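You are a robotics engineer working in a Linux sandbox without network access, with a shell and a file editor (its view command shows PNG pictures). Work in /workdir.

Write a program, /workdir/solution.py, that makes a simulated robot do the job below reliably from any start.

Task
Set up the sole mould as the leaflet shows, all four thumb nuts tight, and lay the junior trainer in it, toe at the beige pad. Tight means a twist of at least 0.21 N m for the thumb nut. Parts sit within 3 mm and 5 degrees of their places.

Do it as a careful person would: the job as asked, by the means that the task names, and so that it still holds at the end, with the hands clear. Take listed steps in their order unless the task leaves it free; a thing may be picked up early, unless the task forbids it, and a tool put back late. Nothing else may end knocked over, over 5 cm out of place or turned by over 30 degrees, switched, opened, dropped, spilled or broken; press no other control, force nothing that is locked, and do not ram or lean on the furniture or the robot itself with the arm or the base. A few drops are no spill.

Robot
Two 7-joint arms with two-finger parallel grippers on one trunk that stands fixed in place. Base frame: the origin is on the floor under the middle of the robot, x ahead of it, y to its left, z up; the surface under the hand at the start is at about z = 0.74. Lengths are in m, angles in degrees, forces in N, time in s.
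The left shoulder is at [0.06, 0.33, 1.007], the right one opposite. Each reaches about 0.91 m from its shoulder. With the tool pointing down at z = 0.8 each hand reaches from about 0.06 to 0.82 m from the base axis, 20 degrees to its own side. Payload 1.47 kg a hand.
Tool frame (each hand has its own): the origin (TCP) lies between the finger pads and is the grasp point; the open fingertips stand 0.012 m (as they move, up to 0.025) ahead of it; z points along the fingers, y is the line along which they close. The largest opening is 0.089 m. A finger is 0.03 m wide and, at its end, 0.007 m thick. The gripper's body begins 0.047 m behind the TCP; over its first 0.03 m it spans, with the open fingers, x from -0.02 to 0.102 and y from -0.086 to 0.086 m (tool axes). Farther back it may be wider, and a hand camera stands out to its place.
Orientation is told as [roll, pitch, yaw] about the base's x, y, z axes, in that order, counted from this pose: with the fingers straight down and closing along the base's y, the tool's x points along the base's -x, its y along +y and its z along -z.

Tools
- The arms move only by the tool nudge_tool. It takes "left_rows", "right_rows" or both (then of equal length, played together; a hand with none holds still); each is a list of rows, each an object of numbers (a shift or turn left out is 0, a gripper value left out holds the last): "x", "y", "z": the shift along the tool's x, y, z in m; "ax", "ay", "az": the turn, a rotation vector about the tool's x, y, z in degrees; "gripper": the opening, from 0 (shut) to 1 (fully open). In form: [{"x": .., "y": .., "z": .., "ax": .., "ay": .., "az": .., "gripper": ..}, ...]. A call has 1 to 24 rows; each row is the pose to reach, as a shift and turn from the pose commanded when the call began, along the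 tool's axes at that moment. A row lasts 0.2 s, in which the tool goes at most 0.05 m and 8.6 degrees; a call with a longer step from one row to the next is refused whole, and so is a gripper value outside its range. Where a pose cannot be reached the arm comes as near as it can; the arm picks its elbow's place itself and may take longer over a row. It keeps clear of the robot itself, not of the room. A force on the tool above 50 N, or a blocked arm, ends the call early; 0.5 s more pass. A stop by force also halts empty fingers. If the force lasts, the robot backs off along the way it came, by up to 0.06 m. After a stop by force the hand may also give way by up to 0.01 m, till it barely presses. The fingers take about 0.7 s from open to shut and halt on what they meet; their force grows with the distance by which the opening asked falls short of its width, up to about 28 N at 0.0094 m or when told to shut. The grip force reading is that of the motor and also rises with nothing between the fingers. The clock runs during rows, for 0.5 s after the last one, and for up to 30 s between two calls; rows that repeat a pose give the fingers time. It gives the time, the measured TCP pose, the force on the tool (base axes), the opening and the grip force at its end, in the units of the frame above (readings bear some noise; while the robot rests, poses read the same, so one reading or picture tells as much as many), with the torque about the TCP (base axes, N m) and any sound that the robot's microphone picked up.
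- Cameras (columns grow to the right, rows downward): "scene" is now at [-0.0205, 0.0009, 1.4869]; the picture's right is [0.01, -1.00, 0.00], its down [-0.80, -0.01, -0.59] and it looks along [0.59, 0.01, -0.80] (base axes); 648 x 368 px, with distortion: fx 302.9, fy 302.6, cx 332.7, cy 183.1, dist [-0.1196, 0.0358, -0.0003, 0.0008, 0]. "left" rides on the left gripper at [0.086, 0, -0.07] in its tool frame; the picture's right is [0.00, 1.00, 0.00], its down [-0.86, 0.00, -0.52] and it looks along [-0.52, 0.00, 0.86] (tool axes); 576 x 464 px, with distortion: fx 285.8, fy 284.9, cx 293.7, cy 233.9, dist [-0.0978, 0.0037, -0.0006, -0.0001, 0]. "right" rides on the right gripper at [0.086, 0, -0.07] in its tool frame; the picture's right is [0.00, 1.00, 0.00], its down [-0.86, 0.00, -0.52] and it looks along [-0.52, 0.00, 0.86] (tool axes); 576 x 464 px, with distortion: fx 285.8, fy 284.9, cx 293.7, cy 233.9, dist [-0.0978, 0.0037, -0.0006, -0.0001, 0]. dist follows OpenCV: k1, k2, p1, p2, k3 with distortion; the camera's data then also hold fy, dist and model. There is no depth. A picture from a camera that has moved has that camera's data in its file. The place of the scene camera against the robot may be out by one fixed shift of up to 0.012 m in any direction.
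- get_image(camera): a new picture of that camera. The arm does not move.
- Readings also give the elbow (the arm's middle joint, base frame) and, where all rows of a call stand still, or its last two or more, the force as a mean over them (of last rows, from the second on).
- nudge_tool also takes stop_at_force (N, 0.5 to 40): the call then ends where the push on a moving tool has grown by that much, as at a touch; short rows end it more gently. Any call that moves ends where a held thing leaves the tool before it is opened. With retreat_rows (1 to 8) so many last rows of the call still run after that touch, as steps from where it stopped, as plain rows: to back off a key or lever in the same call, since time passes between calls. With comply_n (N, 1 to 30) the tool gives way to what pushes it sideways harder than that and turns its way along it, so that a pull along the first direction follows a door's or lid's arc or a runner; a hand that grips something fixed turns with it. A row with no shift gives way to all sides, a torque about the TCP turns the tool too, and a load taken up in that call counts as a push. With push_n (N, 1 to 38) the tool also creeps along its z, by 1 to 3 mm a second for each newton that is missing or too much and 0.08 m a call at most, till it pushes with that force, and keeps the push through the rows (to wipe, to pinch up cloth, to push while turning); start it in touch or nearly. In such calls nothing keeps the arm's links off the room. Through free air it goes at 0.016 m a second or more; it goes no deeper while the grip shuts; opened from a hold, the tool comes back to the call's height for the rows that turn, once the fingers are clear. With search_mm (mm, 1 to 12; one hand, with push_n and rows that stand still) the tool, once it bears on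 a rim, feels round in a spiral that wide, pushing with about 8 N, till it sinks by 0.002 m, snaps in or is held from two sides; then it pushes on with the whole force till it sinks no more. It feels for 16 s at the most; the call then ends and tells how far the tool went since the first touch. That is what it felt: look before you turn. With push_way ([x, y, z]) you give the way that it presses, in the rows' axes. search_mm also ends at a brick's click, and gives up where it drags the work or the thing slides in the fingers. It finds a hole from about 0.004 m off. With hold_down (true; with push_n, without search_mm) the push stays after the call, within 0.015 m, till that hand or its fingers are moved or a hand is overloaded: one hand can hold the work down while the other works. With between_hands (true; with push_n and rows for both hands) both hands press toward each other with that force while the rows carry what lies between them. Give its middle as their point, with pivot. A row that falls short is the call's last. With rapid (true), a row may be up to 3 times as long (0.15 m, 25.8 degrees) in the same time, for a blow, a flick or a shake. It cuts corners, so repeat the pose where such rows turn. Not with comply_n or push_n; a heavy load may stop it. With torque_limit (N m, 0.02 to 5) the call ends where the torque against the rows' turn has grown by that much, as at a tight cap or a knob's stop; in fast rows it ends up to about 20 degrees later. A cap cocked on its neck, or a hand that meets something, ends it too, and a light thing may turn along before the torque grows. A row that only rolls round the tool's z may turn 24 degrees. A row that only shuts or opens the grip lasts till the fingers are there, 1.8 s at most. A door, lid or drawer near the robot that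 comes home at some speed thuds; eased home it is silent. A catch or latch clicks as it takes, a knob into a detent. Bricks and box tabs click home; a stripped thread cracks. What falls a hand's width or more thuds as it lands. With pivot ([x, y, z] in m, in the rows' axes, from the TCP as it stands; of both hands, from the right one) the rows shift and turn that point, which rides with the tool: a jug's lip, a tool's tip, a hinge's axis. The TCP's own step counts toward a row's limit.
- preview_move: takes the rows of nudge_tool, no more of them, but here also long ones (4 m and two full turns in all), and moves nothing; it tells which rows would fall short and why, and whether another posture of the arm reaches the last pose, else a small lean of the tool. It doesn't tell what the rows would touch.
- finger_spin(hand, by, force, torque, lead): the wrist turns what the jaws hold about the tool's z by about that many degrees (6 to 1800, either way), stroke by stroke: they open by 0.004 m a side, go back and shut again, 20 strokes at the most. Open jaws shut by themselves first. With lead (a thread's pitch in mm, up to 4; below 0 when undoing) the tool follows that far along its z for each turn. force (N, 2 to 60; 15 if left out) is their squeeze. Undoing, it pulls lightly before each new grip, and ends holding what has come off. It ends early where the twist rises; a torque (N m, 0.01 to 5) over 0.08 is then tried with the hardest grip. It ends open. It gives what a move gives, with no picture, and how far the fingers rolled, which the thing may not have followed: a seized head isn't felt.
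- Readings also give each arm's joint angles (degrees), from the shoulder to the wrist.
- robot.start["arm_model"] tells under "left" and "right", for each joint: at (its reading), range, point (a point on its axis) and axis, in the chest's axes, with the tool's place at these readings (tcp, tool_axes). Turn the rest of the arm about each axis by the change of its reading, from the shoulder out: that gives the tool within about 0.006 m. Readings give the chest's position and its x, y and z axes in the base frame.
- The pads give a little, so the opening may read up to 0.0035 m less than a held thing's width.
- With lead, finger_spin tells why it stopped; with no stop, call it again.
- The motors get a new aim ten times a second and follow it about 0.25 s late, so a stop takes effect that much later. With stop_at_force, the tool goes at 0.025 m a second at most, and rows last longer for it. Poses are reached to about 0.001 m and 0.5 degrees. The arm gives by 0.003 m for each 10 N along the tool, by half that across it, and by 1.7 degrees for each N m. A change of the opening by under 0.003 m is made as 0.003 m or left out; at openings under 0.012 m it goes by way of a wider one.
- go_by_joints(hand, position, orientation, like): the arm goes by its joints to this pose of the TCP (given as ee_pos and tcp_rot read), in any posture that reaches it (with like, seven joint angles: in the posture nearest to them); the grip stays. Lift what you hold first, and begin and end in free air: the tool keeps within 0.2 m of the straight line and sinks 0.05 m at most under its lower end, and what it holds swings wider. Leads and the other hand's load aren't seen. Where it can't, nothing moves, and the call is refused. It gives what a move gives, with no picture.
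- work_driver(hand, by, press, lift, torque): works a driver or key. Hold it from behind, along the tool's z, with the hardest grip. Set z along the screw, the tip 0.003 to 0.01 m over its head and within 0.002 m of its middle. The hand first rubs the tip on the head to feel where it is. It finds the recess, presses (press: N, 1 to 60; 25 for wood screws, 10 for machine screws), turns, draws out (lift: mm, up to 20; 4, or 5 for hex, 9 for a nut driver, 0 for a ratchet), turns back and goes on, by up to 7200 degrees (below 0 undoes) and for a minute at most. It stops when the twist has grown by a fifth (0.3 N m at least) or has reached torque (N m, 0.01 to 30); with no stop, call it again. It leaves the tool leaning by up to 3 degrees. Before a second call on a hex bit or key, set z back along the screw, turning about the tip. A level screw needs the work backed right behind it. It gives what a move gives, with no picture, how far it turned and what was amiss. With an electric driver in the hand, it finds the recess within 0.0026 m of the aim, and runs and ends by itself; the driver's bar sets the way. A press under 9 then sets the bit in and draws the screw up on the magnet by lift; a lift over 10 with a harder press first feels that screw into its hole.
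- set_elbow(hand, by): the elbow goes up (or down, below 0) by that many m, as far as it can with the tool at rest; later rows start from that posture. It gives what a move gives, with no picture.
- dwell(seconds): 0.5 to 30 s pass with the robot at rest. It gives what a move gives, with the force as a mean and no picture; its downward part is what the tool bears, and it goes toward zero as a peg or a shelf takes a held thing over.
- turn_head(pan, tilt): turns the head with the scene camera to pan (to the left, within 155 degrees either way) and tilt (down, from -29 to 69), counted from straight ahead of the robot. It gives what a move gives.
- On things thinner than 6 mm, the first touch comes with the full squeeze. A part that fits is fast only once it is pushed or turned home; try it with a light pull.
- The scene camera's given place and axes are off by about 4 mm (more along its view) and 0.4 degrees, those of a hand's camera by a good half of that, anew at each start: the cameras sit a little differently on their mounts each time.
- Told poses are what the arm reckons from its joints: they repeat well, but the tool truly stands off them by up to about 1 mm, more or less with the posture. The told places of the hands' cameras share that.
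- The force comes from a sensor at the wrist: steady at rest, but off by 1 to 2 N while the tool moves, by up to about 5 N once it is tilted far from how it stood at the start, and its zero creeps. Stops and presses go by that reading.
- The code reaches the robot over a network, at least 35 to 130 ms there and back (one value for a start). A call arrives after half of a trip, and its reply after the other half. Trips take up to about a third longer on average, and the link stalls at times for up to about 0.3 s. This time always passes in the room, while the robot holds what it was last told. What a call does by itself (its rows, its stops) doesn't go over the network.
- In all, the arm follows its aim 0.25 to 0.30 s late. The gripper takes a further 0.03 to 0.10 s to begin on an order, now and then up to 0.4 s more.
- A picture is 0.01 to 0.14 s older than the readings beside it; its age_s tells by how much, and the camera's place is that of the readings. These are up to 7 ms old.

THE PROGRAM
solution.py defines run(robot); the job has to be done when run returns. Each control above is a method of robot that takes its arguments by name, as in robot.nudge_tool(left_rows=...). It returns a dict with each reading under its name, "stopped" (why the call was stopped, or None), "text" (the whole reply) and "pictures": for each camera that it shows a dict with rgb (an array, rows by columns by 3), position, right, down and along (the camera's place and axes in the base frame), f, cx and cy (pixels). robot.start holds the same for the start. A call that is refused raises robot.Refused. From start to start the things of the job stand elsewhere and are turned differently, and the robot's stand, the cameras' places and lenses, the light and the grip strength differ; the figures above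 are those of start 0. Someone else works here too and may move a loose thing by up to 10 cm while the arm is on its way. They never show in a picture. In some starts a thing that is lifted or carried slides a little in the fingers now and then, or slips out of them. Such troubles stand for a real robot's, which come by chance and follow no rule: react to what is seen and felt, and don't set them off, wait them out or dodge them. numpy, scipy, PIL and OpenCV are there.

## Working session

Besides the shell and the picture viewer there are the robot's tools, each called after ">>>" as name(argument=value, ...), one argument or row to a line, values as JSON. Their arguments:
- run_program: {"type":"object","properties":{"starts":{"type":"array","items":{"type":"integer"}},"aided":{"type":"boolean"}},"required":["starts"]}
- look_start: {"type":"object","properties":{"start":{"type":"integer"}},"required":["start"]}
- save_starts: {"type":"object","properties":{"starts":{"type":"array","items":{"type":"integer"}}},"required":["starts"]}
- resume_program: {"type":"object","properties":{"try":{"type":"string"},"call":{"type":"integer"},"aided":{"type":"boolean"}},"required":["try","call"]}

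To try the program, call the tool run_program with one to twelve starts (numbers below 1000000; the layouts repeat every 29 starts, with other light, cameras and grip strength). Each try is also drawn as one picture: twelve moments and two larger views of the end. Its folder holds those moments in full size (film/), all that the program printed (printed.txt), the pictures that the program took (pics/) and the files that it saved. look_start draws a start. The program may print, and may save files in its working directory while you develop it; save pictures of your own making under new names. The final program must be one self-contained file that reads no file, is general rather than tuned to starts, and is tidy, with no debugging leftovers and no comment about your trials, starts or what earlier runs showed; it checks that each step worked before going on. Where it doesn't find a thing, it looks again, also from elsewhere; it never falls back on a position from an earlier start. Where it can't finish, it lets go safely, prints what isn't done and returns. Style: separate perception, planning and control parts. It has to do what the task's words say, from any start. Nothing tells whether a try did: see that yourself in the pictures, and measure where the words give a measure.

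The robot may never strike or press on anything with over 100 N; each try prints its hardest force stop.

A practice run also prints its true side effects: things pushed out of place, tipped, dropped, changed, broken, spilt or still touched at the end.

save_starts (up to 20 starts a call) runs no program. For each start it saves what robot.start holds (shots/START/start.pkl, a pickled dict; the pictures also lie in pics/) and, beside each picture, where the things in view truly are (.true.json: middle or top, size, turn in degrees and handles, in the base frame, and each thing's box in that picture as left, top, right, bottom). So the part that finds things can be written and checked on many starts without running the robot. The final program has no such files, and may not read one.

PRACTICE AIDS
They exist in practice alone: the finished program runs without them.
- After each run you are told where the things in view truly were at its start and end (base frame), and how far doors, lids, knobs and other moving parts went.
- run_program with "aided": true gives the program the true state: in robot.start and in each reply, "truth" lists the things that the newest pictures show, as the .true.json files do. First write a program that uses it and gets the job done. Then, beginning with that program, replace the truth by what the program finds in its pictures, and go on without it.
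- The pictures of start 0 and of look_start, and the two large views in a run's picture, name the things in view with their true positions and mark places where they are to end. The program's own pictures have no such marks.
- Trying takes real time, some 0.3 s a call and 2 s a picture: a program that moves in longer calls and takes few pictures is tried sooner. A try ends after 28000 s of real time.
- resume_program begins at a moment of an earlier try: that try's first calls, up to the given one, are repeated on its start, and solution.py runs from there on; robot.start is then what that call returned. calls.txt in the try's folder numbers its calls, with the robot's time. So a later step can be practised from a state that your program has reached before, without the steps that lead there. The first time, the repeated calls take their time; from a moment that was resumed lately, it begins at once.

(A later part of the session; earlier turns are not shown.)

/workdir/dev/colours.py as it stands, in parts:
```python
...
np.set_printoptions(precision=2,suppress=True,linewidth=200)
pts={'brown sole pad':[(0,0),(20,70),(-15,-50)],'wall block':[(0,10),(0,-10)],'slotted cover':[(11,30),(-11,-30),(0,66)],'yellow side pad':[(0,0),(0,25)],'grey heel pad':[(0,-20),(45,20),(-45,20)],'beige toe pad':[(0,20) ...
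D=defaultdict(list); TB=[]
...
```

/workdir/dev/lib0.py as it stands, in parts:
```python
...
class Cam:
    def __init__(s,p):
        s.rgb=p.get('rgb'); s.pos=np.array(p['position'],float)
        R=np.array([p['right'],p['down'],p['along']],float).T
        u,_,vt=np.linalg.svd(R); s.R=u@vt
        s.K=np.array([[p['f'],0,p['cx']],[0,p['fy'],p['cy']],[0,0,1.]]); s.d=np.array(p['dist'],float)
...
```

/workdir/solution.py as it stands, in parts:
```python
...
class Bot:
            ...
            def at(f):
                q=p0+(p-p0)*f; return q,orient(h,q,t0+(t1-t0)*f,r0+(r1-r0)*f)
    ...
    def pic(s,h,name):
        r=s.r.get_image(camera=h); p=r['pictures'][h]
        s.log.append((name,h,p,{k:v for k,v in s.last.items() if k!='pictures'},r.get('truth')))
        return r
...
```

View /workdir/tmp/a.png

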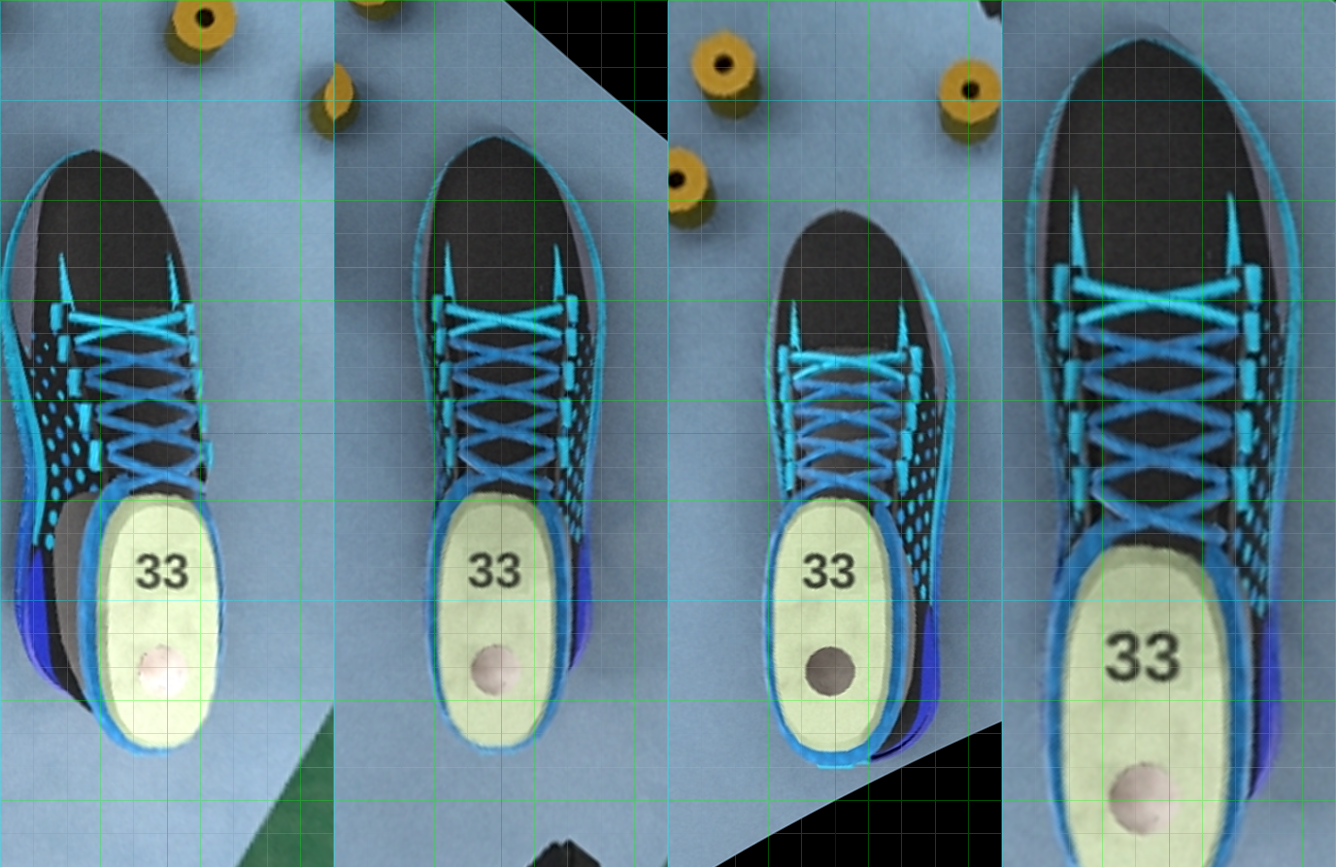

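View /workdir/tmp/b.png

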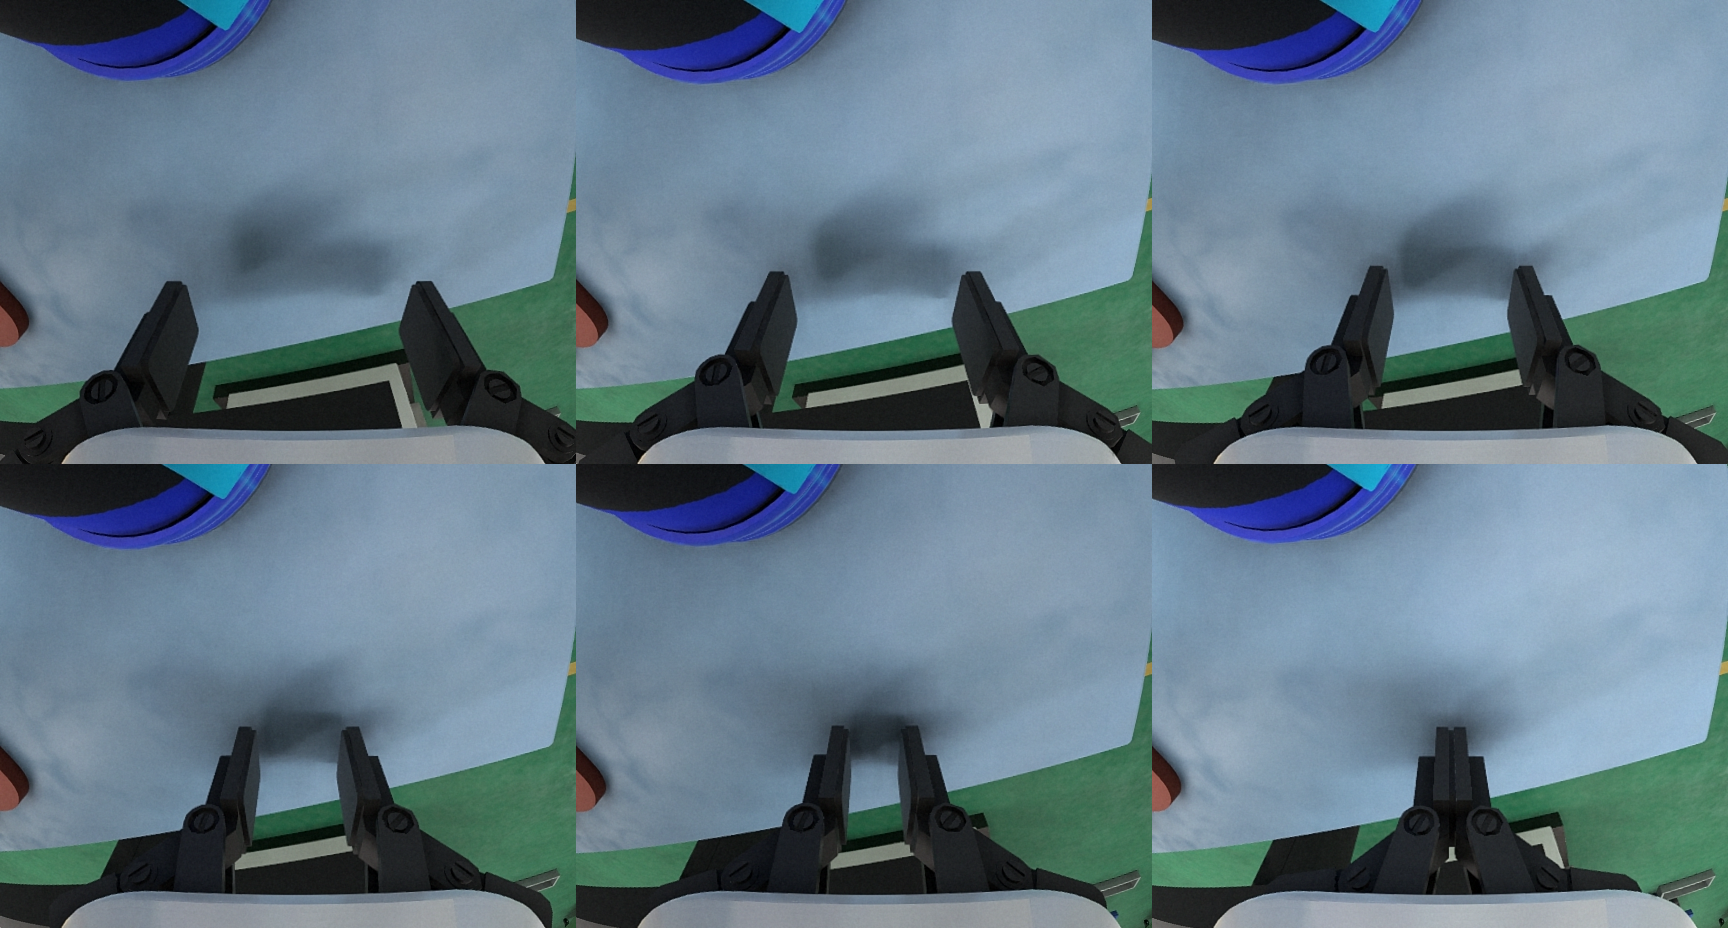

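```bash
mkdir -p /workdir/dev/parts; cd /workdir/dev/parts; cat > a_geometry.py <<'E'
"""Set up the sole mould in the leaflet's order and lay the junior trainer in it.

The file has five parts: geometry, models of the things, perception, planning and control,
followed by the job itself. Poses are 4 x 4 matrices in the robot's base frame, lengths are
in metres (millimetres in the drawings of the parts) and angles in degrees.
"""
import copy
import itertools
from dataclasses import dataclass, field

import cv2
import numpy as np
from scipy.interpolate import CubicSpline
from scipy.spatial.transform import Rotation

# ======================================================================================
# Geometry
# ======================================================================================

MM = 0.001
UP = np.array([0.0, 0.0, 1.0])
TABLE_Z = 0.74
HANDS = ("left", "right")


def turn(vector):
    """Rotation matrix of a rotation vector in degrees."""
    return Rotation.from_rotvec(np.asarray(vector, float), degrees=True).as_matrix()


def turn_vector(matrix):
    return Rotation.from_matrix(matrix[..., :3, :3]).as_rotvec(degrees=True)


def make_pose(position=(0, 0, 0), rotation=np.eye(3)):
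    pose = np.eye(4)
    pose[:3, :3], pose[:3, 3] = rotation, position
    return pose


def flat_pose(x, y, z, yaw=0.0):
    return make_pose((x, y, z), turn(UP * yaw))


def inverse(pose):
    return make_pose(-pose[:3, :3].T @ pose[:3, 3], pose[:3, :3].T)


def apply(pose, points):
    return np.asarray(points) @ pose[:3, :3].T + pose[:3, 3]


def shifted(pose, shift):
    return make_pose(pose[:3, 3] + shift, pose[:3, :3])


def raised(pose, height):
    return shifted(pose, UP * height)


def yaw_of(pose):
    return np.degrees(np.arctan2(pose[1, 0], pose[0, 0]))


def tilt_of(pose):
    return np.degrees(np.arccos(np.clip(pose[2, 2], -1, 1)))


def wrap(angle):
    return (angle + 180) % 360 - 180


def unit(vector):
    return vector / np.maximum(np.linalg.norm(vector, axis=-1, keepdims=True), 1e-12)


def gap(first, second):
    """Distance and angle between two poses."""
    return (np.linalg.norm(first[:3, 3] - second[:3, 3]),
            np.linalg.norm(turn_vector(inverse(first) @ second)))


def at_height(points, z):
    return np.column_stack([points, np.full(len(points), z)])


E
cat > b_models.py <<'E'
# ======================================================================================
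# Models: the parts, the mould and the gripper
# ======================================================================================


def circle(x, y, radius):
    angle = np.linspace(0, 2 * np.pi, 24, endpoint=False)
    return np.column_stack([x + radius * np.cos(angle), y + radius * np.sin(angle)])


def rounded(corners, radius):
    """A polygon with its corners rounded off."""
    corners, points = np.asarray(corners, float), []
    for before, corner, after in zip(np.roll(corners, 1, 0), corners, np.roll(corners, -1, 0)):
        start, end = corner + unit(before - corner) * radius, corner + unit(after - corner) * radius
        if unit(corner - before) @ unit(after - corner) > 0.9:
            points.append(corner)
        else:
            points += [start, 0.3 * (start + end) + 0.4 * corner, end]
    return np.array(points)


def oblong(x, y, width, length, radius=0.5):
    return rounded(np.array([(-1, -1), (1, -1), (1, 1), (-1, 1)]) * (width / 2, length / 2) + (x, y), radius)


def mirrored(half):
    """The closed outline of a symmetric shape, from its half at positive x."""
    half = np.asarray(half, float)
    return np.vstack([half, half[half[:, 0] > 0][::-1] * (-1, 1)])


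def quarter(radii):
    """A smooth quarter curve from +y to +x, given by its radii at even angles."""
    angle = np.linspace(0, np.pi / 2, 19)
    radius = CubicSpline(np.linspace(0, np.pi / 2, len(radii)), radii)(angle)
    return np.column_stack([radius * np.sin(angle), radius * np.cos(angle)])


def horseshoe(bay, back_x, side_y, mouth_x):
    """Outline of an end pad or a clamp plate, with its back toward +y."""
    half = np.vstack([quarter(bay) - (0, 45), [(mouth_x, -51), (58, -51), (58, side_y), (back_x, 51)]])
    return rounded(mirrored(half), 2.8)


def sole_outline():
    side = [(29.7, -70), (29.5, -55), (29.7, -40), (30.3, -25), (31.9, -10), (33.9, 5), (35.2, 20),
            (36.1, 35), (36.3, 50), (36.1, 60)]
    heel = quarter([24.5, 24.8, 25.5, 26.6, 27.9, 29.0, 29.7]) * (1, -1) - (0, 85)
    toe = quarter([38.7, 39.9, 39.9, 38.7, 37.2, 35.8, 34.9, 34.3, 34.5, 35.1])[::-1] + (0, 70)
    return mirrored(np.vstack([heel, side, toe]))


def oval(y, half_width, half_length, power=2.8):
    ring = circle(0, 0, 1)
    ring = np.vstack([ring, ring @ turn(UP * 7.5)[:2, :2].T])
    ring = ring[np.argsort(np.arctan2(ring[:, 1], ring[:, 0]))]
    ring /= (np.abs(ring) ** power).sum(1, keepdims=True) ** (1 / power)
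    return ring * (half_width, half_length) + (0, y)


def along_outline(outline, z, spacing):
    """Evenly spaced rows of (point, tangent) round a closed outline, from mm into metres."""
    closed = np.vstack([outline, outline[:1]])
    length = np.r_[0, np.cumsum(np.linalg.norm(np.diff(closed, axis=0), axis=1))]
    count = max(10, int(length[-1] / spacing))
    where = (np.arange(count) + 0.5) * length[-1] / count

    def point(distance):
        return np.column_stack([np.interp(distance % length[-1], length, closed[:, k]) for k in (0, 1)])

    tangent = unit(point(where + 0.6) - point(where - 0.6))
    return np.hstack([at_height(point(where), z) * MM, at_height(tangent, 0)])


def inside_outline(outline, holes, spacing, margin):
    """Grid points (mm) that lie at least the margin inside the outline and outside the holes."""
    def depth(polygon, point):
        return cv2.pointPolygonTest(polygon.astype(np.float32), point, True)

    xs, ys = (np.arange(-count, count + 1) * spacing for count in np.abs(outline).max(0) // spacing)
    return np.array([point for point in itertools.product(xs.tolist(), ys.tolist())
                     if depth(outline, point) >= margin and all(depth(h, point) <= -margin for h in holes)])


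@dataclass(eq=False)
class Shape:
    """A kind of thing, drawn in mm with the origin under its middle and +y toward the mould's toe."""
    name: str
    colour: str
    height: float
    outline: np.ndarray                         # of the top face
    holes: list = field(default_factory=list)
    marks: list = field(default_factory=list)   # further visible outlines, as (outline, z)
    bulk: list = None                           # what it fills, as (outline, top), if not a prism
    symmetry: int = 1                           # turns that leave it alike; 0 for a round thing
    tilts: bool = False                         # may rest askew on the rails

    def __post_init__(self):
        self.top = self.height * MM
        self.radius = np.linalg.norm(self.outline, axis=1).max() * MM
        self.bulk = self.bulk or [(self.outline, self.height)]
        spacing = np.clip(self.radius / MM / 22, 1.5, 5.0)
        rims = [along_outline(self.outline, self.height, spacing)]
        rims += [along_outline(hole, self.height, spacing * 0.6) for hole in self.holes]
        self.rim_count = len(rims[0])
        self.edges = np.vstack(rims + [along_outline(line, z, spacing * 0.6) for line, z in self.marks])
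        self.face = at_height(inside_outline(self.outline, self.holes, 1.8 * spacing, 2.0), self.height) * MM

    def alike(self, pose):
        """All poses in which the thing looks as it does in this one."""
        count = self.symmetry or 24
        return [pose @ flat_pose(0, 0, 0, 360 * k / count) for k in range(count)]


HEEL_BAY = np.array([41.0, 41.05, 41.1, 41.15, 41.1, 40.8, 40.1, 39.1, 38.0, 37.4])
TOE_BAY = np.array([40.6, 41.6, 42.05, 41.7, 41.0, 40.3, 39.9, 39.9, 40.5, 41.7])
HEEL_HOLES = [circle(x, -27, 4.8) for x in (-30, 30)]
TOE_HOLES = [circle(x, 25, 4.8) for x in (-37, 37)]
KEYHOLE = mirrored([(0, -41.3), (3.6, -40.3), (6.3, -37.6), (7.2, -34), (6.3, -30.4), (4, -28), (4, -12)])
TRAINER_SOLE = mirrored([(0, -114), (18, -110), (31, -95), (33, -70), (33, -25), (39, 15), (41, 50),
                         (36, 80), (22, 104), (0, 114)])

SOLE_PAD = Shape("sole pad", "brown", 10, sole_outline(), [circle(0, y, 3.6) for y in (-75, 50)])
BLOCK = Shape("wall block", "steel", 24, oblong(0, 0, 22, 34, 2), [circle(0, 0, 3.4)], symmetry=2)
COVER = Shape("slotted cover", "steel", 9, oblong(0, 0, 30, 172, 3),
              [circle(0, -75, 3.6), circle(0, 75, 3.6), oblong(0, 0, 13.8, 119.8, 5)], symmetry=2)
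SIDE_PAD = Shape("yellow side pad", "yellow", 50, oblong(0, 0, 18, 132, 4),
                 [circle(0, y, 3.6) for y in (-45, 45)], symmetry=2)
TOE_PAD = Shape("beige toe pad", "beige", 42, horseshoe(TOE_BAY, 47.3, 33, 42.7), TOE_HOLES)
HEEL_PAD = Shape("grey heel pad", "grey", 42, horseshoe(HEEL_BAY, 40, 21, 37.4) * (1, -1), HEEL_HOLES)
TOE_PLATE = Shape("toe clamp plate", "steel", 6, horseshoe(TOE_BAY + 2, 47.3, 33, 44.7),
                  TOE_HOLES + [oblong(0, 26, 8.8, 28, 4.3)], tilts=True)
HEEL_PLATE = Shape("heel clamp plate", "steel", 6, horseshoe(HEEL_BAY + 2, 40, 21, 39.4) * (1, -1),
                   HEEL_HOLES + [KEYHOLE], tilts=True)
NUT = Shape("thumb nut", "brass", 18, circle(0, 0, 13.75), [circle(0, 0, 4.15)], symmetry=0)
TRAINER = Shape("junior trainer", "last", 101, oval(-58, 16, 36), marks=[(circle(0, -71, 7.3), 101)],
                bulk=[(TRAINER_SOLE, 52), (oval(-25, 29, 85), 76), (oval(-52, 24, 50), 101)])

MOULD_TOP = 16
STUDS = [(-37, 146), (37, 146), (-30, -148), (30, -148)]
PINS = ([(0, 50, 25), (0, -75, 25)]
        + [(x, y, 33) for x in (-54, 54) for y in (-45, 45)]
        + [(x, y, 52) for x in (-81, 81) for y in (-75, 75)])
STUD_TOP = 80
RACKS = [oblong(x, 0, 32.2, 130.4) for x in (-81, 81)]
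POCKETS = [(x, y) for x in (-81, 81) for y in (42, 0, -42)]
BOLTS = [circle(x, y, 9.4) for x in (-88, 88) for y in (-162, 162)]
MOULD = Shape("mould base", "dark", MOULD_TOP, oblong(0, 0, 209.7, 359.7),
              marks=([(rack, 26) for rack in RACKS] + [(bolt, 18.6) for bolt in BOLTS]
                     + [(oblong(x, y, 23.8, 36), 26) for x, y in POCKETS]
                     + [(circle(x, y, 1.8), z) for x, y, z in PINS]
                     + [(circle(x, y, 2.9), STUD_TOP) for x, y in STUDS]),
              bulk=([(oblong(0, 0, 210, 360), MOULD_TOP)] + [(rack, 26) for rack in RACKS]
                    + [(bolt, 25) for bolt in BOLTS] + [(circle(x, y, 3), z) for x, y, z in PINS]
                    + [(circle(x, y, 4), STUD_TOP) for x, y in STUDS]))

FULL_OPENING = 0.0887
CAMERA_PLACE = np.array([0.086, 0.0, -0.07])
CAMERA_PITCH = 31.0


def fingertip(opening):
    """How far the fingertips stand ahead of the TCP; they swing forward as they close."""
    return np.interp(opening / MM, [0, 8, 22, 36, 53.3, 70.7, 88.7],
                     [24.6, 25.2, 25.3, 24.7, 22.5, 18.5, 12.5]) * MM


def finger_boxes(opening):
    """Both fingers and their links as (low corner, high corner) in the tool frame."""
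    inner, tip = opening / MM / 2, fingertip(opening) / MM
    boxes = np.array([[(-15, inner, tip - 18), (15, inner + 7, tip)],
                      [(-15, inner, tip - 39), (15, inner + 12, tip - 18)],
                      [(-16, inner - 2, tip - 56), (16, inner + 16, tip - 38)],
                      [(-14, inner, -60), (14, inner + 42, tip - 53)]]) * MM
    return np.vstack([boxes, np.sort(boxes * (1, -1, 1), axis=1)])


BODY_BOXES = np.array([[(-20, -55, -77), (38, 55, -50)],
                       [(-42, -60, -160), (42, 60, -72)],
                       [(62, -25, -120), (102, 25, -47)],
                       [(-55, -55, -290), (55, 55, -160)]]) * MM


E
cat > c_perception.py <<'E'
# ======================================================================================
# Perception
# ======================================================================================

# Colours as ranges of (warmth, greenness, brightness): log ratios against the table's colour.
COLOURS = {
    "brown": ((0.95, 1.8), (-0.5, -0.17), (-1.6, -0.2)),
    "steel": ((0.25, 0.66), (-0.07, 0.07), (-0.5, 1.0)),
    "grey": ((0.24, 0.5), (-0.1, 0.04), (-0.55, 0.3)),
    "beige": ((0.58, 0.95), (-0.03, 0.13), (-0.15, 0.8)),
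    "yellow": ((1.1, 3.2), (0.22, 1.2), (0.02, 0.8)),
    "brass": ((0.8, 3.2), (0.12, 1.2), (-0.55, 0.8)),
    "last": ((0.3, 0.72), (0.04, 0.2), (-0.05, 0.9)),
    "dark": ((0.17, 0.6), (-0.14, 0.05), (-1.7, -0.25)),
    "wood": ((0.9, 1.6), (-0.12, 0.12), (-0.9, 0.3)),
    "paper": ((0.3, 0.62), (-0.08, 0.06), (0.08, 1.0)),
}


def sample(image, pixels, interpolation=cv2.INTER_LINEAR):
    """The image's values at an array of (column, row) places; zero outside it."""
    flat = np.clip(pixels, -9, 9999).astype(np.float32).reshape(-1, 2)
    count = len(flat)
    grid = np.vstack([flat, np.zeros((-count % 512, 2), np.float32)]).reshape(-1, 512, 2)
    values = cv2.remap(image, grid, None, interpolation).reshape((-1,) + image.shape[2:])
    return values[:count].reshape(pixels.shape[:-1] + image.shape[2:])


class View:
    """One picture of a hand camera, with the camera's pose and what the gripper hides."""

    def __init__(self, picture, opening, mount=np.eye(4), table_colour=None):
        axes = np.column_stack([picture[name] for name in ("right", "down", "along")])
        self.told = make_pose(picture["position"], Rotation.from_matrix(axes).as_matrix())
        self.pose = self.told @ mount
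        self.focal = np.array([picture["f"], picture.get("fy", picture["f"])])
        self.centre = np.array([picture["cx"], picture["cy"]])
        self.distortion = np.array(picture.get("dist", np.zeros(5)), float)
        self.image = cv2.GaussianBlur(np.asarray(picture["rgb"], np.float32), (0, 0), 0.6)
        self.free = self._not_gripper(opening)
        self.table_colour = self._table_colour() if table_colour is None else table_colour
        red, green, blue = cv2.split(np.log((cv2.GaussianBlur(self.image, (0, 0), 0.6) + 1) / self.table_colour))
        self.tone = np.dstack([red - blue, green - (red + blue) / 2, green])

    def _not_gripper(self, opening):
        lens = make_pose(CAMERA_PLACE, turn((0, -CAMERA_PITCH, 0)) @ turn((0, 0, 90)))
        hidden = np.zeros(self.image.shape[:2], np.uint8)
        for box in finger_boxes(opening):
            corners = apply(inverse(lens), list(itertools.product(*box.T)))
            corners[:, 2] = np.maximum(corners[:, 2], np.linalg.norm(corners[:, :2], axis=1) / 1.55)
            cv2.fillConvexPoly(hidden, cv2.convexHull(self._pixels(corners).round().astype(np.int32)), 1)
        hidden[int(self.centre[1] + 0.665 * self.focal[1]):] = 1
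        hidden[0] = hidden[:, 0] = hidden[:, -1] = 1
        return 1 - cv2.dilate(hidden, np.ones((11, 11), np.uint8))

    def _table_colour(self):
        red, green, blue = cv2.split(self.image + 1)
        table = (self.free > 0) & (blue > 1.15 * red) & (blue < 1.8 * red) & (blue > 1.03 * green) & (green > 60)
        return np.median(self.image[table if table.sum() > 500 else self.free > 0] + 1, axis=0)

    def _pixels(self, local):
        depth = np.maximum(local[..., 2], 1e-4)
        x, y = local[..., 0] / depth, local[..., 1] / depth
        k1, k2, p1, p2, k3 = self.distortion
        r2 = x * x + y * y
        gain = 1 + r2 * (k1 + r2 * (k2 + r2 * k3))
        bent = np.stack([x * gain + 2 * p1 * x * y + p2 * (r2 + 2 * x * x),
                         y * gain + p1 * (r2 + 2 * y * y) + 2 * p2 * x * y], -1)
        return np.where((r2 < 2.6)[..., None], bent * self.focal + self.centre, -99.0)

    def project(self, points):
        return self._pixels((points - self.pose[:3, 3]) @ self.pose[:3, :3])

    def shows(self, points):
        return sample(self.free, self.project(points), cv2.INTER_NEAREST) > 0

    def mask(self, colour):
        low, high = np.array(COLOURS[colour]).T
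        inside = ((self.tone > low) & (self.tone < high)).all(2)
        if colour in ("steel", "brass", "last", "beige", "paper"):
            inside |= self.image.min(2) > 225      # glare
        return (inside & (self.free > 0)).astype(np.float32)

    def match_edges(self, points, tangents, reach):
        """For each model point, the picture's edge across it: (found, normal, offset in pixels)."""
        pixels = self.project(points)
        along = unit(self.project(points + 1e-4 * tangents) - pixels)
        normal = along[:, ::-1] * (1, -1)
        steps = np.arange(-reach - 1, reach + 1.01, 0.25)
        line = pixels[:, None] + normal[:, None] * steps[:, None]
        profile = sum(sample(self.image, line + k * along[:, None], cv2.INTER_CUBIC) for k in (-1, 0, 1)) / 3
        slope = np.linalg.norm(profile[:, 4:] - profile[:, :-4], axis=2)
        before, here, after, steps = slope[:, :-2], slope[:, 1:-1], slope[:, 2:], steps[3:-3]
        merit = np.minimum(here, 25) * np.exp(-0.85 * (steps / reach) ** 2) * ((here >= before) & (here > after))
        best = np.arange(len(points)), merit.argmax(1)
        bend = np.minimum(before[best] - 2 * here[best] + after[best], -1e-6)
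        offset = steps[best[1]] + np.clip(0.125 * (before[best] - after[best]) / bend, -0.25, 0.25)
        return self.shows(points) & (merit[best] > 0) & (here[best] > 7), normal, offset

    def edge_equations(self, edges, pose, reach):
        """Matched model points, the change of their offsets as they move, offsets and weights."""
        points = apply(pose, edges[:, :3])
        found, normal, offset = self.match_edges(points, edges[:, 3:] @ pose[:3, :3].T, reach)
        points, normal, offset = points[found], normal[found], offset[found]
        pixels = self.project(points)
        slopes = np.column_stack([((self.project(points + step) - pixels) * normal).sum(1) / 1e-5
                                  for step in np.eye(3) * 1e-5])
        weight = (np.abs(slopes).max(1, initial=0) < 1e5) / np.sqrt(1 + (4 * offset / reach) ** 2) / (0.6 * reach)
        return points, slopes, offset, weight


@dataclass(eq=False)
class Sighting:
    """A thing, its pose, and how well the pictures bear that out."""
    shape: Shape
    pose: np.ndarray
    support: float = 0.0      # share of its visible edges that the picture has
    shown: float = 0.0        # share of its edges that is in view

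    @property
    def place(self):
        return self.pose[:3, 3]


def motion_rows(points, slopes, frame):
    """How edge offsets follow a shift (mm) and turn (degrees) of the points in the given frame."""
    local, slopes = apply(inverse(frame), points), slopes @ frame[:3, :3]
    return np.hstack([slopes * MM, np.cross(local, slopes) * np.radians(1)])


def motion_pose(motion):
    return make_pose(motion[:3] * MM, turn(motion[3:]))


def fit_pose(shape, pose, views, spread, frame=None, start=None, reaches=(5, 4, 3, 2, 1.5, 1.5)):
    """Moves a pose until the shape's edges lie on those of the pictures.

    The spread says how far it may go (mm, then degrees) along and about the axes of the frame.
    """
    frame = pose @ make_pose(UP * shape.top) if frame is None else frame
    local, spread = inverse(frame) @ pose, np.asarray(spread, float)
    motion = np.zeros(6) if start is None else np.array(start, float)
    for reach in reaches:
        moved = frame @ motion_pose(motion)
        rows, targets = [np.diag(1 / spread)], [-motion / spread]
        for view in views:
            points, slopes, offset, weight = view.edge_equations(shape.edges, moved @ local, reach)
            rows.append(motion_rows(points, slopes, make_pose(moved[:3, 3], frame[:3, :3])) * weight[:, None])
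            targets.append(offset * weight)
        motion += np.linalg.lstsq(np.vstack(rows), np.concatenate(targets), rcond=None)[0]
    return judge(shape, frame @ motion_pose(motion) @ local, views)


def judge(shape, pose, views):
    """How well the pictures bear out the shape at this pose, by its edges and its colour."""
    points, tangents = apply(pose, shape.edges[:, :3]), shape.edges[:, 3:] @ pose[:3, :3].T
    face = apply(pose, shape.face)
    rim = np.arange(len(points)) < shape.rim_count
    hits, seen, coloured, shown = np.zeros(len(points)), np.zeros(len(points)), [], 0.0
    for view in views:
        found, _, offset = view.match_edges(points, tangents, 2)
        hits += found & (np.abs(offset) < 0.8)
        seen += view.shows(points)
        shown = max(shown, view.shows(points).mean())
        coloured.append(sample(view.mask(shape.colour), view.project(face))[view.shows(face)])
    coloured = np.concatenate(coloured)
    if not seen[rim].any() or not len(coloured):
        return Sighting(shape, pose)
    support = hits[rim].sum() / seen[rim].sum()
    if seen[~rim].sum() >= 5:
        support = 0.6 * support + 0.4 * hits[~rim].sum() / seen[~rim].sum()
    return Sighting(shape, pose, support * min(1.0, coloured.mean() / 0.6), shown)


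class Overhead:
    """A picture redrawn as seen from above on a level plane, as colour and edge-direction layers."""

    def __init__(self, view, colour, z, low, high, cell):
        self.low, self.cell = np.asarray(low, float), cell
        counts = np.ceil((np.asarray(high) - low) / cell).astype(int)
        xs, ys = (self.low[k] + (np.arange(2 * counts[k]) - 0.5) * cell / 2 for k in (0, 1))
        pixels = view.project(np.dstack(np.meshgrid(xs, ys) + (np.full((len(ys), len(xs)), z),)))
        image = cv2.GaussianBlur(sample(view.image, pixels), (0, 0), 0.8)
        free = sample(view.free, pixels, cv2.INTER_NEAREST).astype(np.float32)
        dx, dy = (cv2.Sobel(image, cv2.CV_32F, *order) / 8 for order in ((1, 0), (0, 1)))
        strength = (dx * dx + dy * dy).sum(2) + 40
        inner = cv2.erode(free, np.ones((7, 7), np.uint8))
        layers = np.dstack([sample(view.mask(colour), pixels) + 0.25 * (1 - free),
                            inner * (dx * dx - dy * dy).sum(2) / strength,
                            inner * (2 * dx * dy).sum(2) / strength])
        self.layers = cv2.GaussianBlur(cv2.resize(layers, tuple(counts), interpolation=cv2.INTER_AREA), (0, 0), 0.7)

    def template(self, shape, yaw):
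        half = int(shape.radius / self.cell) + 4
        rotation = turn(UP * yaw)[:2, :2]
        face = np.zeros((2 * half + 1, 2 * half + 1), np.uint8)
        cv2.fillPoly(face, [np.round((line @ rotation.T * MM / self.cell + half) * 16).astype(np.int32)
                            for line in [shape.outline] + shape.holes], 1, shift=4)
        around = cv2.dilate(face, np.ones((5, 5), np.uint8)) - face
        template = np.zeros(face.shape + (3,), np.float32)
        template[..., 0] = face / face.sum() - 0.7 * around / around.sum()
        edges = shape.edges[np.abs(shape.edges[:, 2] - shape.top) < 0.011]
        columns, rows = np.round(edges[:, :2] @ rotation.T / self.cell + half).astype(int).T
        angle = 2 * (np.arctan2(edges[:, 4], edges[:, 3]) + np.radians(yaw + 90))
        np.add.at(template[..., 1], (rows, columns), np.cos(angle) / len(edges))
        np.add.at(template[..., 2], (rows, columns), np.sin(angle) / len(edges))
        return template

    def best_places(self, shape, count):
        """The best matches of the shape's top face, as (x, y, yaw)."""
        span = 360 / shape.symmetry if shape.symmetry else 1
        yaws = np.linspace(0, span, int(span / np.degrees(2.2 * self.cell / shape.radius)) + 1, endpoint=False)
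        score, angle = np.full(self.layers.shape[:2], -1.0, np.float32), np.zeros(self.layers.shape[:2])
        for yaw in yaws:
            template = self.template(shape, yaw)
            padded = cv2.copyMakeBorder(self.layers, *[len(template) // 2] * 4, cv2.BORDER_CONSTANT)
            match = cv2.matchTemplate(padded, template, cv2.TM_CCORR)
            angle[match > score] = yaw
            score = np.maximum(score, match)
        places = []
        while len(places) < count and score.max() > 0.65:
            row, column = np.unravel_index(score.argmax(), score.shape)
            places.append((*(self.low + np.array([column, row]) * self.cell), angle[row, column]))
            cv2.circle(score, (int(column), int(row)), int(0.014 / self.cell), -1.0, -1)
        return places


ON_TABLE = (20, 20, 0.4, 0.3, 0.3, 20)
ON_RAILS = (20, 20, 12, 12, 12, 20)
GOOD_SUPPORT = 0.62


def settle(shape, pose, views):
    """Fits a thing that lies about at this pose; a plate is tried askew as well."""
    if not shape.tilts:
        return fit_pose(shape, pose, views, ON_TABLE)
    starts = [(0, 0, 0, 0, 0, 0), (0, 0, -12, 0, 0, 0)]
    starts += [(0, 0, 0, x, y, 0) for x, y in ((9, 0), (-9, 0), (0, 9), (0, -9))]
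    eye, middle = views[0].pose[:3, 3], apply(pose, UP * shape.top)
    sightings = []
    for start in starts:
        along_ray = (middle - eye) / (middle - eye)[2] * start[2]
        start = np.r_[along_ray @ pose[:3, :3], start[3:]]
        sightings.append(fit_pose(shape, pose, views, ON_RAILS, start=start, reaches=(8, 6, 5, 4, 3, 2, 1.5, 1.5)))
    return max(sightings, key=lambda sighting: sighting.support)


def detect(shape, view, count=1, near=None, within=0.42, floor=TABLE_Z):
    """Finds up to so many things of this shape that stand on the floor, best first."""
    floor = floor + (0.012 if shape.tilts else 0.0)
    near = view.pose[:2, 3] if near is None else np.asarray(near)[:2]
    cell = np.clip(shape.radius / 36, 0.001, 0.004)
    rough = Overhead(view, shape.colour, floor + shape.top, near - within - shape.radius,
                     near + within + shape.radius, 0.004)
    rows, columns = np.nonzero(rough.layers[..., 0] > 0.45)
    if not len(rows):
        return []
    places = rough.low + np.column_stack([columns, rows]) * rough.cell
    margin = 0.01 + np.linalg.norm(shape.face[:, :2].mean(0))
    overhead = Overhead(view, shape.colour, floor + shape.top, places.min(0) - margin, places.max(0) + margin, cell)
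    sightings = [settle(shape, flat_pose(x, y, floor, yaw), [view])
                 for x, y, yaw in overhead.best_places(shape, count + 2)]
    sightings = [s for s in sightings if s.support > GOOD_SUPPORT and s.shown > 0.55
                 and np.linalg.norm(s.place[:2] - near) < within]
    return distinct(sightings)[:count]


def overlap(first, second):
    """Whether two sightings claim the same space."""
    small, large = sorted((first, second), key=lambda sighting: sighting.shape.radius)
    points = apply(inverse(large.pose) @ small.pose, small.shape.face)[:, :2] / MM
    outline = large.shape.outline.astype(np.float32)
    return np.mean([cv2.pointPolygonTest(outline, point.tolist(), False) > 0 for point in points[::3]]) > 0.35


def distinct(sightings):
    """Of sightings that claim the same space, keeps the best."""
    kept = []
    for sighting in sorted(sightings, key=lambda s: -s.support * (0.6 + 0.4 * s.shown)):
        if not any(overlap(sighting, other) for other in kept):
            kept.append(sighting)
    return kept


E
cd ..; cat > build.py <<'E'
import glob,sys
src=''.join(open(f).read() for f in sorted(glob.glob('/workdir/dev/parts/*.py')))
open('/workdir/dev/sol.py','w').write(src.rstrip()+'\n')
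if len(sys.argv)>1:
    extra=''.join('\n\n'+open('/workdir/dev/'+f).read() for f in sys.argv[1:] if f!='final')
    open('/workdir/solution.py','w').write(src.rstrip()+'\n'+extra)
E
cat > t_det.py <<'E'
import time,sys
from sol import *; from truth import *
NAMES={'brown sole pad':SOLE_PAD,'wall block':BLOCK,'slotted cover':COVER,'yellow side pad':SIDE_PAD,'grey heel pad':HEEL_PAD,'beige toe pad':TOE_PAD,'heel clamp plate':HEEL_PLATE,'toe clamp plate':TOE_PLATE,'junior trainer':TRAINER}
def overlay(view,sightings,sc=2):
    im=cv2.resize(np.clip(view.image,0,255).astype(np.uint8)[...,::-1],None,fx=sc,fy=sc,interpolation=cv2.INTER_CUBIC)
    fr=cv2.resize(view.free,None,fx=sc,fy=sc); im[fr==0]=im[fr==0]*0.7+np.array([0,0,50])
    for s in sightings:
        uv=view.project(apply(s.pose,s.shape.edges[:,:3]))
        for u,v in uv: cv2.circle(im,(int((u+.5)*sc*16-8),int((v+.5)*sc*16-8)),14,(0,0,255),-1,16,4)
        u,v=uv.mean(0)*sc; cv2.putText(im,'%s %.2f'%(s.shape.name[:9],s.support),(int(u),int(v)),0,0.5,(0,255,0),1)
    return im
if __name__=='__main__':
    out={}
    for s in range(29):
        d=start(s); t=time.time(); V=[View(d['pictures'][h],0.0887) for h in HANDS]
        S=[x for v in V for x in detect(MOULD,v)]
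        print(s,[(np.round(x.place[:2],3).tolist(),round(yaw_of(x.pose),1),round(x.support,2),round(x.shown,2)) for x in S],'%.1f'%(time.time()-t))
        if S: out[s]=S[0].pose
    pickle.dump(out,open('/workdir/tmp/moulds.pkl','wb'))
    cv2.imwrite('/workdir/tmp/a.png',np.hstack([overlay(v,S[:1],1.4) for v in V]))
E
python3 build.py; python3 t_det.py
```

```text
0 [([0.557, 0.06], np.float64(-89.8), np.float64(0.88), np.float64(0.93)), ([0.554, 0.063], np.float64(90.0), np.float64(0.7), np.float64(0.93))] 3.1
1 [([0.557, 0.01], np.float64(-89.6), np.float64(0.71), np.float64(0.91)), ([0.554, 0.012], np.float64(-89.9), np.float64(0.78), np.float64(0.87))] 2.7
2 [([0.554, 0.107], np.float64(-90.0), np.float64(0.68), np.float64(0.95)), ([0.554, 0.108], np.float64(-89.9), np.float64(0.71), np.float64(0.92))] 2.7
3 [([0.556, 0.011], np.float64(-89.7), np.float64(0.81), np.float64(0.94)), ([0.553, 0.008], np.float64(89.8), np.float64(0.78), np.float64(0.93))] 2.8
4 [([0.555, 0.009], np.float64(89.9), np.float64(0.83), np.float64(0.94)), ([0.554, 0.008], np.float64(-90.0), np.float64(0.75), np.float64(0.92))] 2.8
5 [([0.552, -0.091], np.float64(-89.8), np.float64(0.73), np.float64(0.93)), ([0.556, -0.092], np.float64(89.6), np.float64(0.73), np.float64(0.94))] 2.9
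6 [([0.553, 0.011], np.float64(-90.0), np.float64(0.83), np.float64(1.0)), ([0.553, 0.008], np.float64(89.6), np.float64(0.73), np.float64(0.94))] 2.7
7 [([0.553, -0.092], np.float64(-90.1), np.float64(0.85), np.float64(0.95)), ([0.553, -0.093], np.float64(-90.3), np.float64(0.83), np.float64(0.92))] 2.7
8 [([0.552, 0.11], np.float64(-90.0), np.float64(0.92), np.float64(1.0)), ([0.552, 0.112], np.float64(90.1), np.float64(0.84), np.float64(0.93))] 3.0
9 [([0.609, 0.058], np.float64(89.8), np.float64(0.83), np.float64(0.8)), ([0.609, 0.056], np.float64(89.6), np.float64(0.67), np.float64(0.81))] 2.8
10 [([0.554, 0.107], np.float64(-90.0), np.float64(0.75), np.float64(0.94)), ([0.553, 0.106], np.float64(89.9), np.float64(0.66), np.float64(0.91))] 2.6
11 [([0.551, 0.006], np.float64(89.6), np.float64(0.73), np.float64(0.91)), ([0.549, 0.006], np.float64(89.8), np.float64(0.78), np.float64(0.96))] 2.6
12 [([0.555, 0.11], np.float64(89.7), np.float64(0.75), np.float64(1.0))] 2.8
13 [([0.608, 0.062], np.float64(-90.0), np.float64(0.69), np.float64(0.82)), ([0.604, 0.058], np.float64(-90.1), np.float64(0.91), np.float64(0.63))] 2.6
14 [([0.558, 0.007], np.float64(89.7), np.float64(0.89), np.float64(0.96)), ([0.556, 0.012], np.float64(-90.0), np.float64(0.81), np.float64(0.91))] 2.7
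15 [([0.554, 0.011], np.float64(-90.1), np.float64(0.86), np.float64(0.95)), ([0.556, 0.011], np.float64(-89.8), np.float64(0.77), np.float64(0.95))] 2.6
16 [([0.553, 0.058], np.float64(-90.0), np.float64(0.77), np.float64(0.94)), ([0.556, 0.063], np.float64(-90.0), np.float64(0.78), np.float64(0.93))] 2.4
17 [([0.555, 0.008], np.float64(-89.9), np.float64(0.86), np.float64(0.95)), ([0.555, 0.011], np.float64(-89.7), np.float64(0.74), np.float64(0.88))] 2.8
18 [([0.554, 0.007], np.float64(89.7), np.float64(0.82), np.float64(0.94)), ([0.553, 0.012], np.float64(-89.8), np.float64(0.81), np.float64(0.86))] 2.7
19 [([0.553, -0.04], np.float64(89.8), np.float64(0.64), np.float64(0.93))] 3.2
20 [([0.606, 0.009], np.float64(-89.9), np.float64(0.85), np.float64(0.94)), ([0.602, 0.008], np.float64(-90.0), np.float64(0.83), np.float64(0.82))] 2.8
21 [([0.557, -0.092], np.float64(-90.2), np.float64(0.73), np.float64(0.93)), ([0.556, -0.091], np.float64(-90.0), np.float64(0.79), np.float64(0.95))] 2.8
22 [([0.551, 0.11], np.float64(-89.9), np.float64(0.77), np.float64(0.92)), ([0.554, 0.112], np.float64(-89.7), np.float64(0.8), np.float64(0.93))] 2.9
23 [([0.557, 0.064], np.float64(-89.8), np.float64(0.74), np.float64(0.94)), ([0.556, 0.058], np.float64(89.8), np.float64(0.76), np.float64(0.94))] 2.6
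24 [([0.604, 0.062], np.float64(-90.0), np.float64(0.74), np.float64(1.0)), ([0.61, 0.057], np.float64(-90.1), np.float64(0.82), np.float64(0.8))] 2.8
25 [([0.604, 0.108], np.float64(-89.8), np.float64(0.78), np.float64(0.94)), ([0.606, 0.105], np.float64(-90.1), np.float64(0.67), np.float64(0.89))] 2.6
26 [([0.561, 0.008], np.float64(89.9), np.float64(0.75), np.float64(0.91)), ([0.555, 0.007], np.float64(-90.3), np.float64(0.82), np.float64(0.94))] 2.9
27 [([0.554, -0.089], np.float64(89.7), np.float64(0.72), np.float64(0.93)), ([0.553, -0.092], np.float64(-89.9), np.float64(0.88), np.float64(0.97))] 2.6
28 [([0.558, 0.009], np.float64(-90.0), np.float64(0.84), np.float64(0.92)), ([0.556, 0.005], np.float64(89.8), np.float64(0.68), np.float64(0.95))] 2.6
```

```bash
cd /workdir
cd dev; cat >> parts/c_perception.py <<'E'
def calibrate(views, mould_pose):
    """From views of the mould at several turns of the hand: the camera's mounting error and the mould's pose."""
    spread = np.array([3, 3, 3, 0.3, 0.3, 0.3, 10, 10, 0.5, 0.05, 0.05, 3])
    motion, frame = np.zeros(12), flat_pose(*mould_pose[:2, 3], TABLE_Z, yaw_of(mould_pose))
    for reach in (8, 8, 6, 6, 4, 4, 3, 2, 2, 1.5, 1.5):
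        pose = frame @ motion_pose(motion[6:])
        rows, targets = [np.diag(1 / spread)], [-motion / spread]
        for view in views:
            view.pose = view.told @ motion_pose(motion[:6])
            points, slopes, offset, weight = view.edge_equations(MOULD.edges, pose, reach)
            both = np.hstack([-motion_rows(points, slopes, view.pose), motion_rows(points, slopes, pose)])
            rows.append(both * weight[:, None])
            targets.append(offset * weight)
        motion += np.linalg.lstsq(np.vstack(rows), np.concatenate(targets), rcond=None)[0]
    for view in views:
        view.pose = view.told @ motion_pose(motion[:6])
    return motion_pose(motion[:6]), judge(MOULD, frame @ motion_pose(motion[6:]), views)


E
cat > parts/d_kin.py <<'E'
# ======================================================================================
# Planning
# ======================================================================================

SHOULDERS = {"left": np.array([0.06, 0.33, 1.007]), "right": np.array([0.06, -0.33, 1.007])}
UPPER_ARM, FOREARM = 0.2977, 0.3512
WRIST_BACK, WRIST_ASIDE = 0.247, 0.076      # the wrist's middle, from the TCP


def lean_of(pose):
    """The level rotation vector that takes a tool pointing straight down to this direction."""
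    axis = np.cross(-UP, pose[:3, 2])
    return unit(axis) * np.degrees(np.arctan2(np.linalg.norm(axis), -pose[2, 2]))


def wrist_of(hand, position, along):
    """The wrist's middle from the shoulder, and the direction across the tool away from the shoulder."""
    flange = position - WRIST_BACK * along - SHOULDERS[hand]
    outward = unit(flange - (flange * along).sum(-1, keepdims=True) * along)
    return flange - WRIST_ASIDE * outward, outward


def posture(hand, poses):
    """For tool poses: the arm's stretch (m), the wrist's bend and its roll (0 with the camera outward)."""
    across, along, position = poses[..., :3, 0], poses[..., :3, 2], poses[..., :3, 3]
    wrist, outward = wrist_of(hand, position, along)
    stretch = np.linalg.norm(wrist, axis=-1)
    corner = np.arccos(np.clip((FOREARM ** 2 + stretch ** 2 - UPPER_ARM ** 2) / (2 * FOREARM * stretch), -1, 1))
    bend = np.degrees(np.arctan2((wrist * outward).sum(-1), (wrist * along).sum(-1)) - corner) - 12.7
    roll = np.degrees(np.arctan2((np.cross(outward, across) * along).sum(-1), (outward * across).sum(-1)))
    return stretch, bend, roll


def tool_pose(hand, position, lean=np.zeros(3), roll=0.0):
    along = turn(lean) @ -UP
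    across = turn(along * roll) @ wrist_of(hand, np.asarray(position), along)[1]
    return make_pose(position, np.column_stack([across, np.cross(along, across), along]))


E
cat > exp1.py <<'E'
import pickle
np.set_printoptions(precision=2,suppress=True,linewidth=160)
class XArm:
    def __init__(s,robot,h):
        s.r=robot; s.h=h; s.last=robot.start; s.cmd=s.pose(); s.mount=np.eye(4); s.log=[]
    def pose(s): return make_pose(s.last[s.h+'_ee_pos'],Rotation.from_euler('xyz',s.last[s.h+'_tcp_rot'],degrees=True).as_matrix()@np.diag([-1.,1,-1]))
    def rows(s,poses,grip=None,**kw):
        rows=[]
        for P in poses:
            D=inverse(s.cmd)@P; r=dict(zip(('x','y','z','ax','ay','az'),map(float,np.r_[D[:3,3],turn_vector(D)])))
            if grip is not None: r['gripper']=grip
            rows.append(r)
        s.last=s.r.nudge_tool(**{s.h+'_rows':rows},**kw)
        s.cmd=s.pose() if s.last['stopped'] else poses[-1]
        return s.last
    def err(s,T=None):
        T=s.cmd if T is None else T; P=s.pose(); return np.r_[(P[:3,3]-T[:3,3])*1000,turn_vector(P@inverse(T))]
    def move(s,T,grip=None,step=0.04,astep=7.5,**kw):
        h=s.h
        for it in range(6):
            A=s.cmd; j7=s.last[h+'_joint angles'][6]*(-1 if h=='left' else 1)
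            r0=j7+wrap(posture(h,A)[2]-j7); r1=posture(h,T)[2]
            at=lambda f: tool_pose(h,A[:3,3]*(1-f)+T[:3,3]*f,lean_of(A)*(1-f)+lean_of(T)*f,r0*(1-f)+r1*f)
            P=[at(x) for x in np.linspace(0,1,21)]
            n=max(1,int(np.ceil(20*max(max(gap(a,b)[0]/step,gap(a,b)[1]/astep) for a,b in zip(P,P[1:])))))
            s.rows([at(k/n) for k in range(1,min(n,24)+1)],grip,**kw)
            if n<=24 or s.last['stopped']: break
    def look(s):
        p=s.r.get_image(camera=s.h)['pictures'][s.h]; s.log.append((p,{k:v for k,v in s.last.items() if k!='pictures'},s.mount)); pickle.dump(s.log,open('views.pkl','wb'))
        return View(p,s.last[s.h+'_gripper_width'],s.mount)
    def say(s,t=''):
        L=s.last;h=s.h; print(t,'t',L['time'],'p',L[h+'_ee_pos'],'F',L[h+'_force'],'T',L[h+'_ft_torque'],'w',L[h+'_gripper_width'],L[h+'_finger_force'],L['stopped'],[l for l in L['text'].split('\n') if not l.startswith(('left','right','chest','head','time','stopped'))])
def run(robot):
    a=XArm(robot,'right'); l=XArm(robot,'left'); h='right'
    m=detect(MOULD,View(robot.start['pictures']['left'],FULL_OPENING))[0].pose
    m=min([m,m@flat_pose(0,0,0,180)],key=lambda p:-p[0,1])
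    l.move(tool_pose('left',[0.35,0.5,1.05],roll=120)); print(l.err())
    V=[]
    for roll,lean in ((-150,0),(-60,0),(20,15),(110,0)):
        T=tool_pose(h,m[:3,3]+[-0.02,0,0.17],np.array([0.5,-0.8,0])*lean,roll); a.move(T); print(a.err(),posture(h,T),a.last['right_joint angles']); V.append(a.look())
    a.mount,M=calibrate(V,m); print(a.mount[:3,3]*1000,turn_vector(a.mount),M.place*1000,yaw_of(M.pose),M.support)
    T=tool_pose(h,[0.64,-0.25,0.86],roll=0); a.move(T); print(a.err())
    rng=np.random.default_rng(0)
    for size in (10,3,1.5,1,0.5):
        for k in range(4):
            T=make_pose(T[:3,3]+unit(rng.normal(size=3))*size*MM,turn(unit(rng.normal(size=3))*size*0.2)@T[:3,:3]); a.rows([T]); print(size,a.err())
    for k in range(6):
        T=make_pose(T[:3,3]+unit(rng.normal(size=3))*0.5*MM,turn(unit(rng.normal(size=3))*0.2)@T[:3,:3]); a.rows([raised(T,0.004),T]); print('hop',a.err())
    for k in range(6):
        T=make_pose(T[:3,3]+unit(rng.normal(size=3))*0.5*MM,turn(unit(rng.normal(size=3))*0.2)@T[:3,:3]); a.rows([T@make_pose([.003,.003,-.003],turn([1.5,1.5,1.5])),T]); print('hop6',a.err())
    v=a.look(); N=detect(NUT,v,4); print([(n.place,n.support) for n in N])
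    n=min(N,key=lambda n:n.place[0])
    G=tool_pose(h,n.place+[0,0,0.004+0.025],roll=60)
    a.move(raised(G,0.04),grip=0.5); a.rows([raised(G,0.02),G]); a.say('down'); a.rows([G],grip=0); a.say('closed'); a.move(raised(G,0.1)); a.say('lifted')
    held=inverse(G)@n.pose
    S=apply(M.pose,np.array([30,-148,80])*MM); T=tool_pose(h,S+[0,0,0.029+0.005],roll=0); a.move(raised(T,0.03)); a.move(T); 
    v=a.look(); s=fit_pose(NUT,a.pose()@held,[v],(3,1,3,0.5,3,0.01),frame=a.pose()); held2=inverse(a.pose())@s.pose; print('held',held[:3,3]*1000,held2[:3,3]*1000,s.support,tilt_of(s.pose))
    T=shifted(a.cmd,S+[0,0,0.005]-s.place); a.rows([raised(T,0.003),T]); print('off',(apply(a.pose(),held2[:3,3])-S)*1000)
    a.move(raised(T,-0.025),step=0.002,stop_at_force=4); a.say('touch'); print('off',(apply(a.pose(),held2[:3,3])-S)*1000); a.look()
    for k in range(5):
        a.last=robot.finger_spin(hand=h,by=360 if k<2 else 1440,lead=1.25,torque=0.25); a.cmd=a.pose(); a.say('spin'); v=a.look()
        best=max((fit_pose(NUT,flat_pose(S[0],S[1],S[2]-dz),[v],(.3,.3,3,1,1,.01)) for dz in np.arange(0,0.03,0.003)),key=lambda s:s.support); print('nut',(best.place-S)*1000,best.support)
    a.move(raised(a.cmd,0.06),grip=0.6); a.look()
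E
python3 build.py exp1.py
```

```text
(no output)
```

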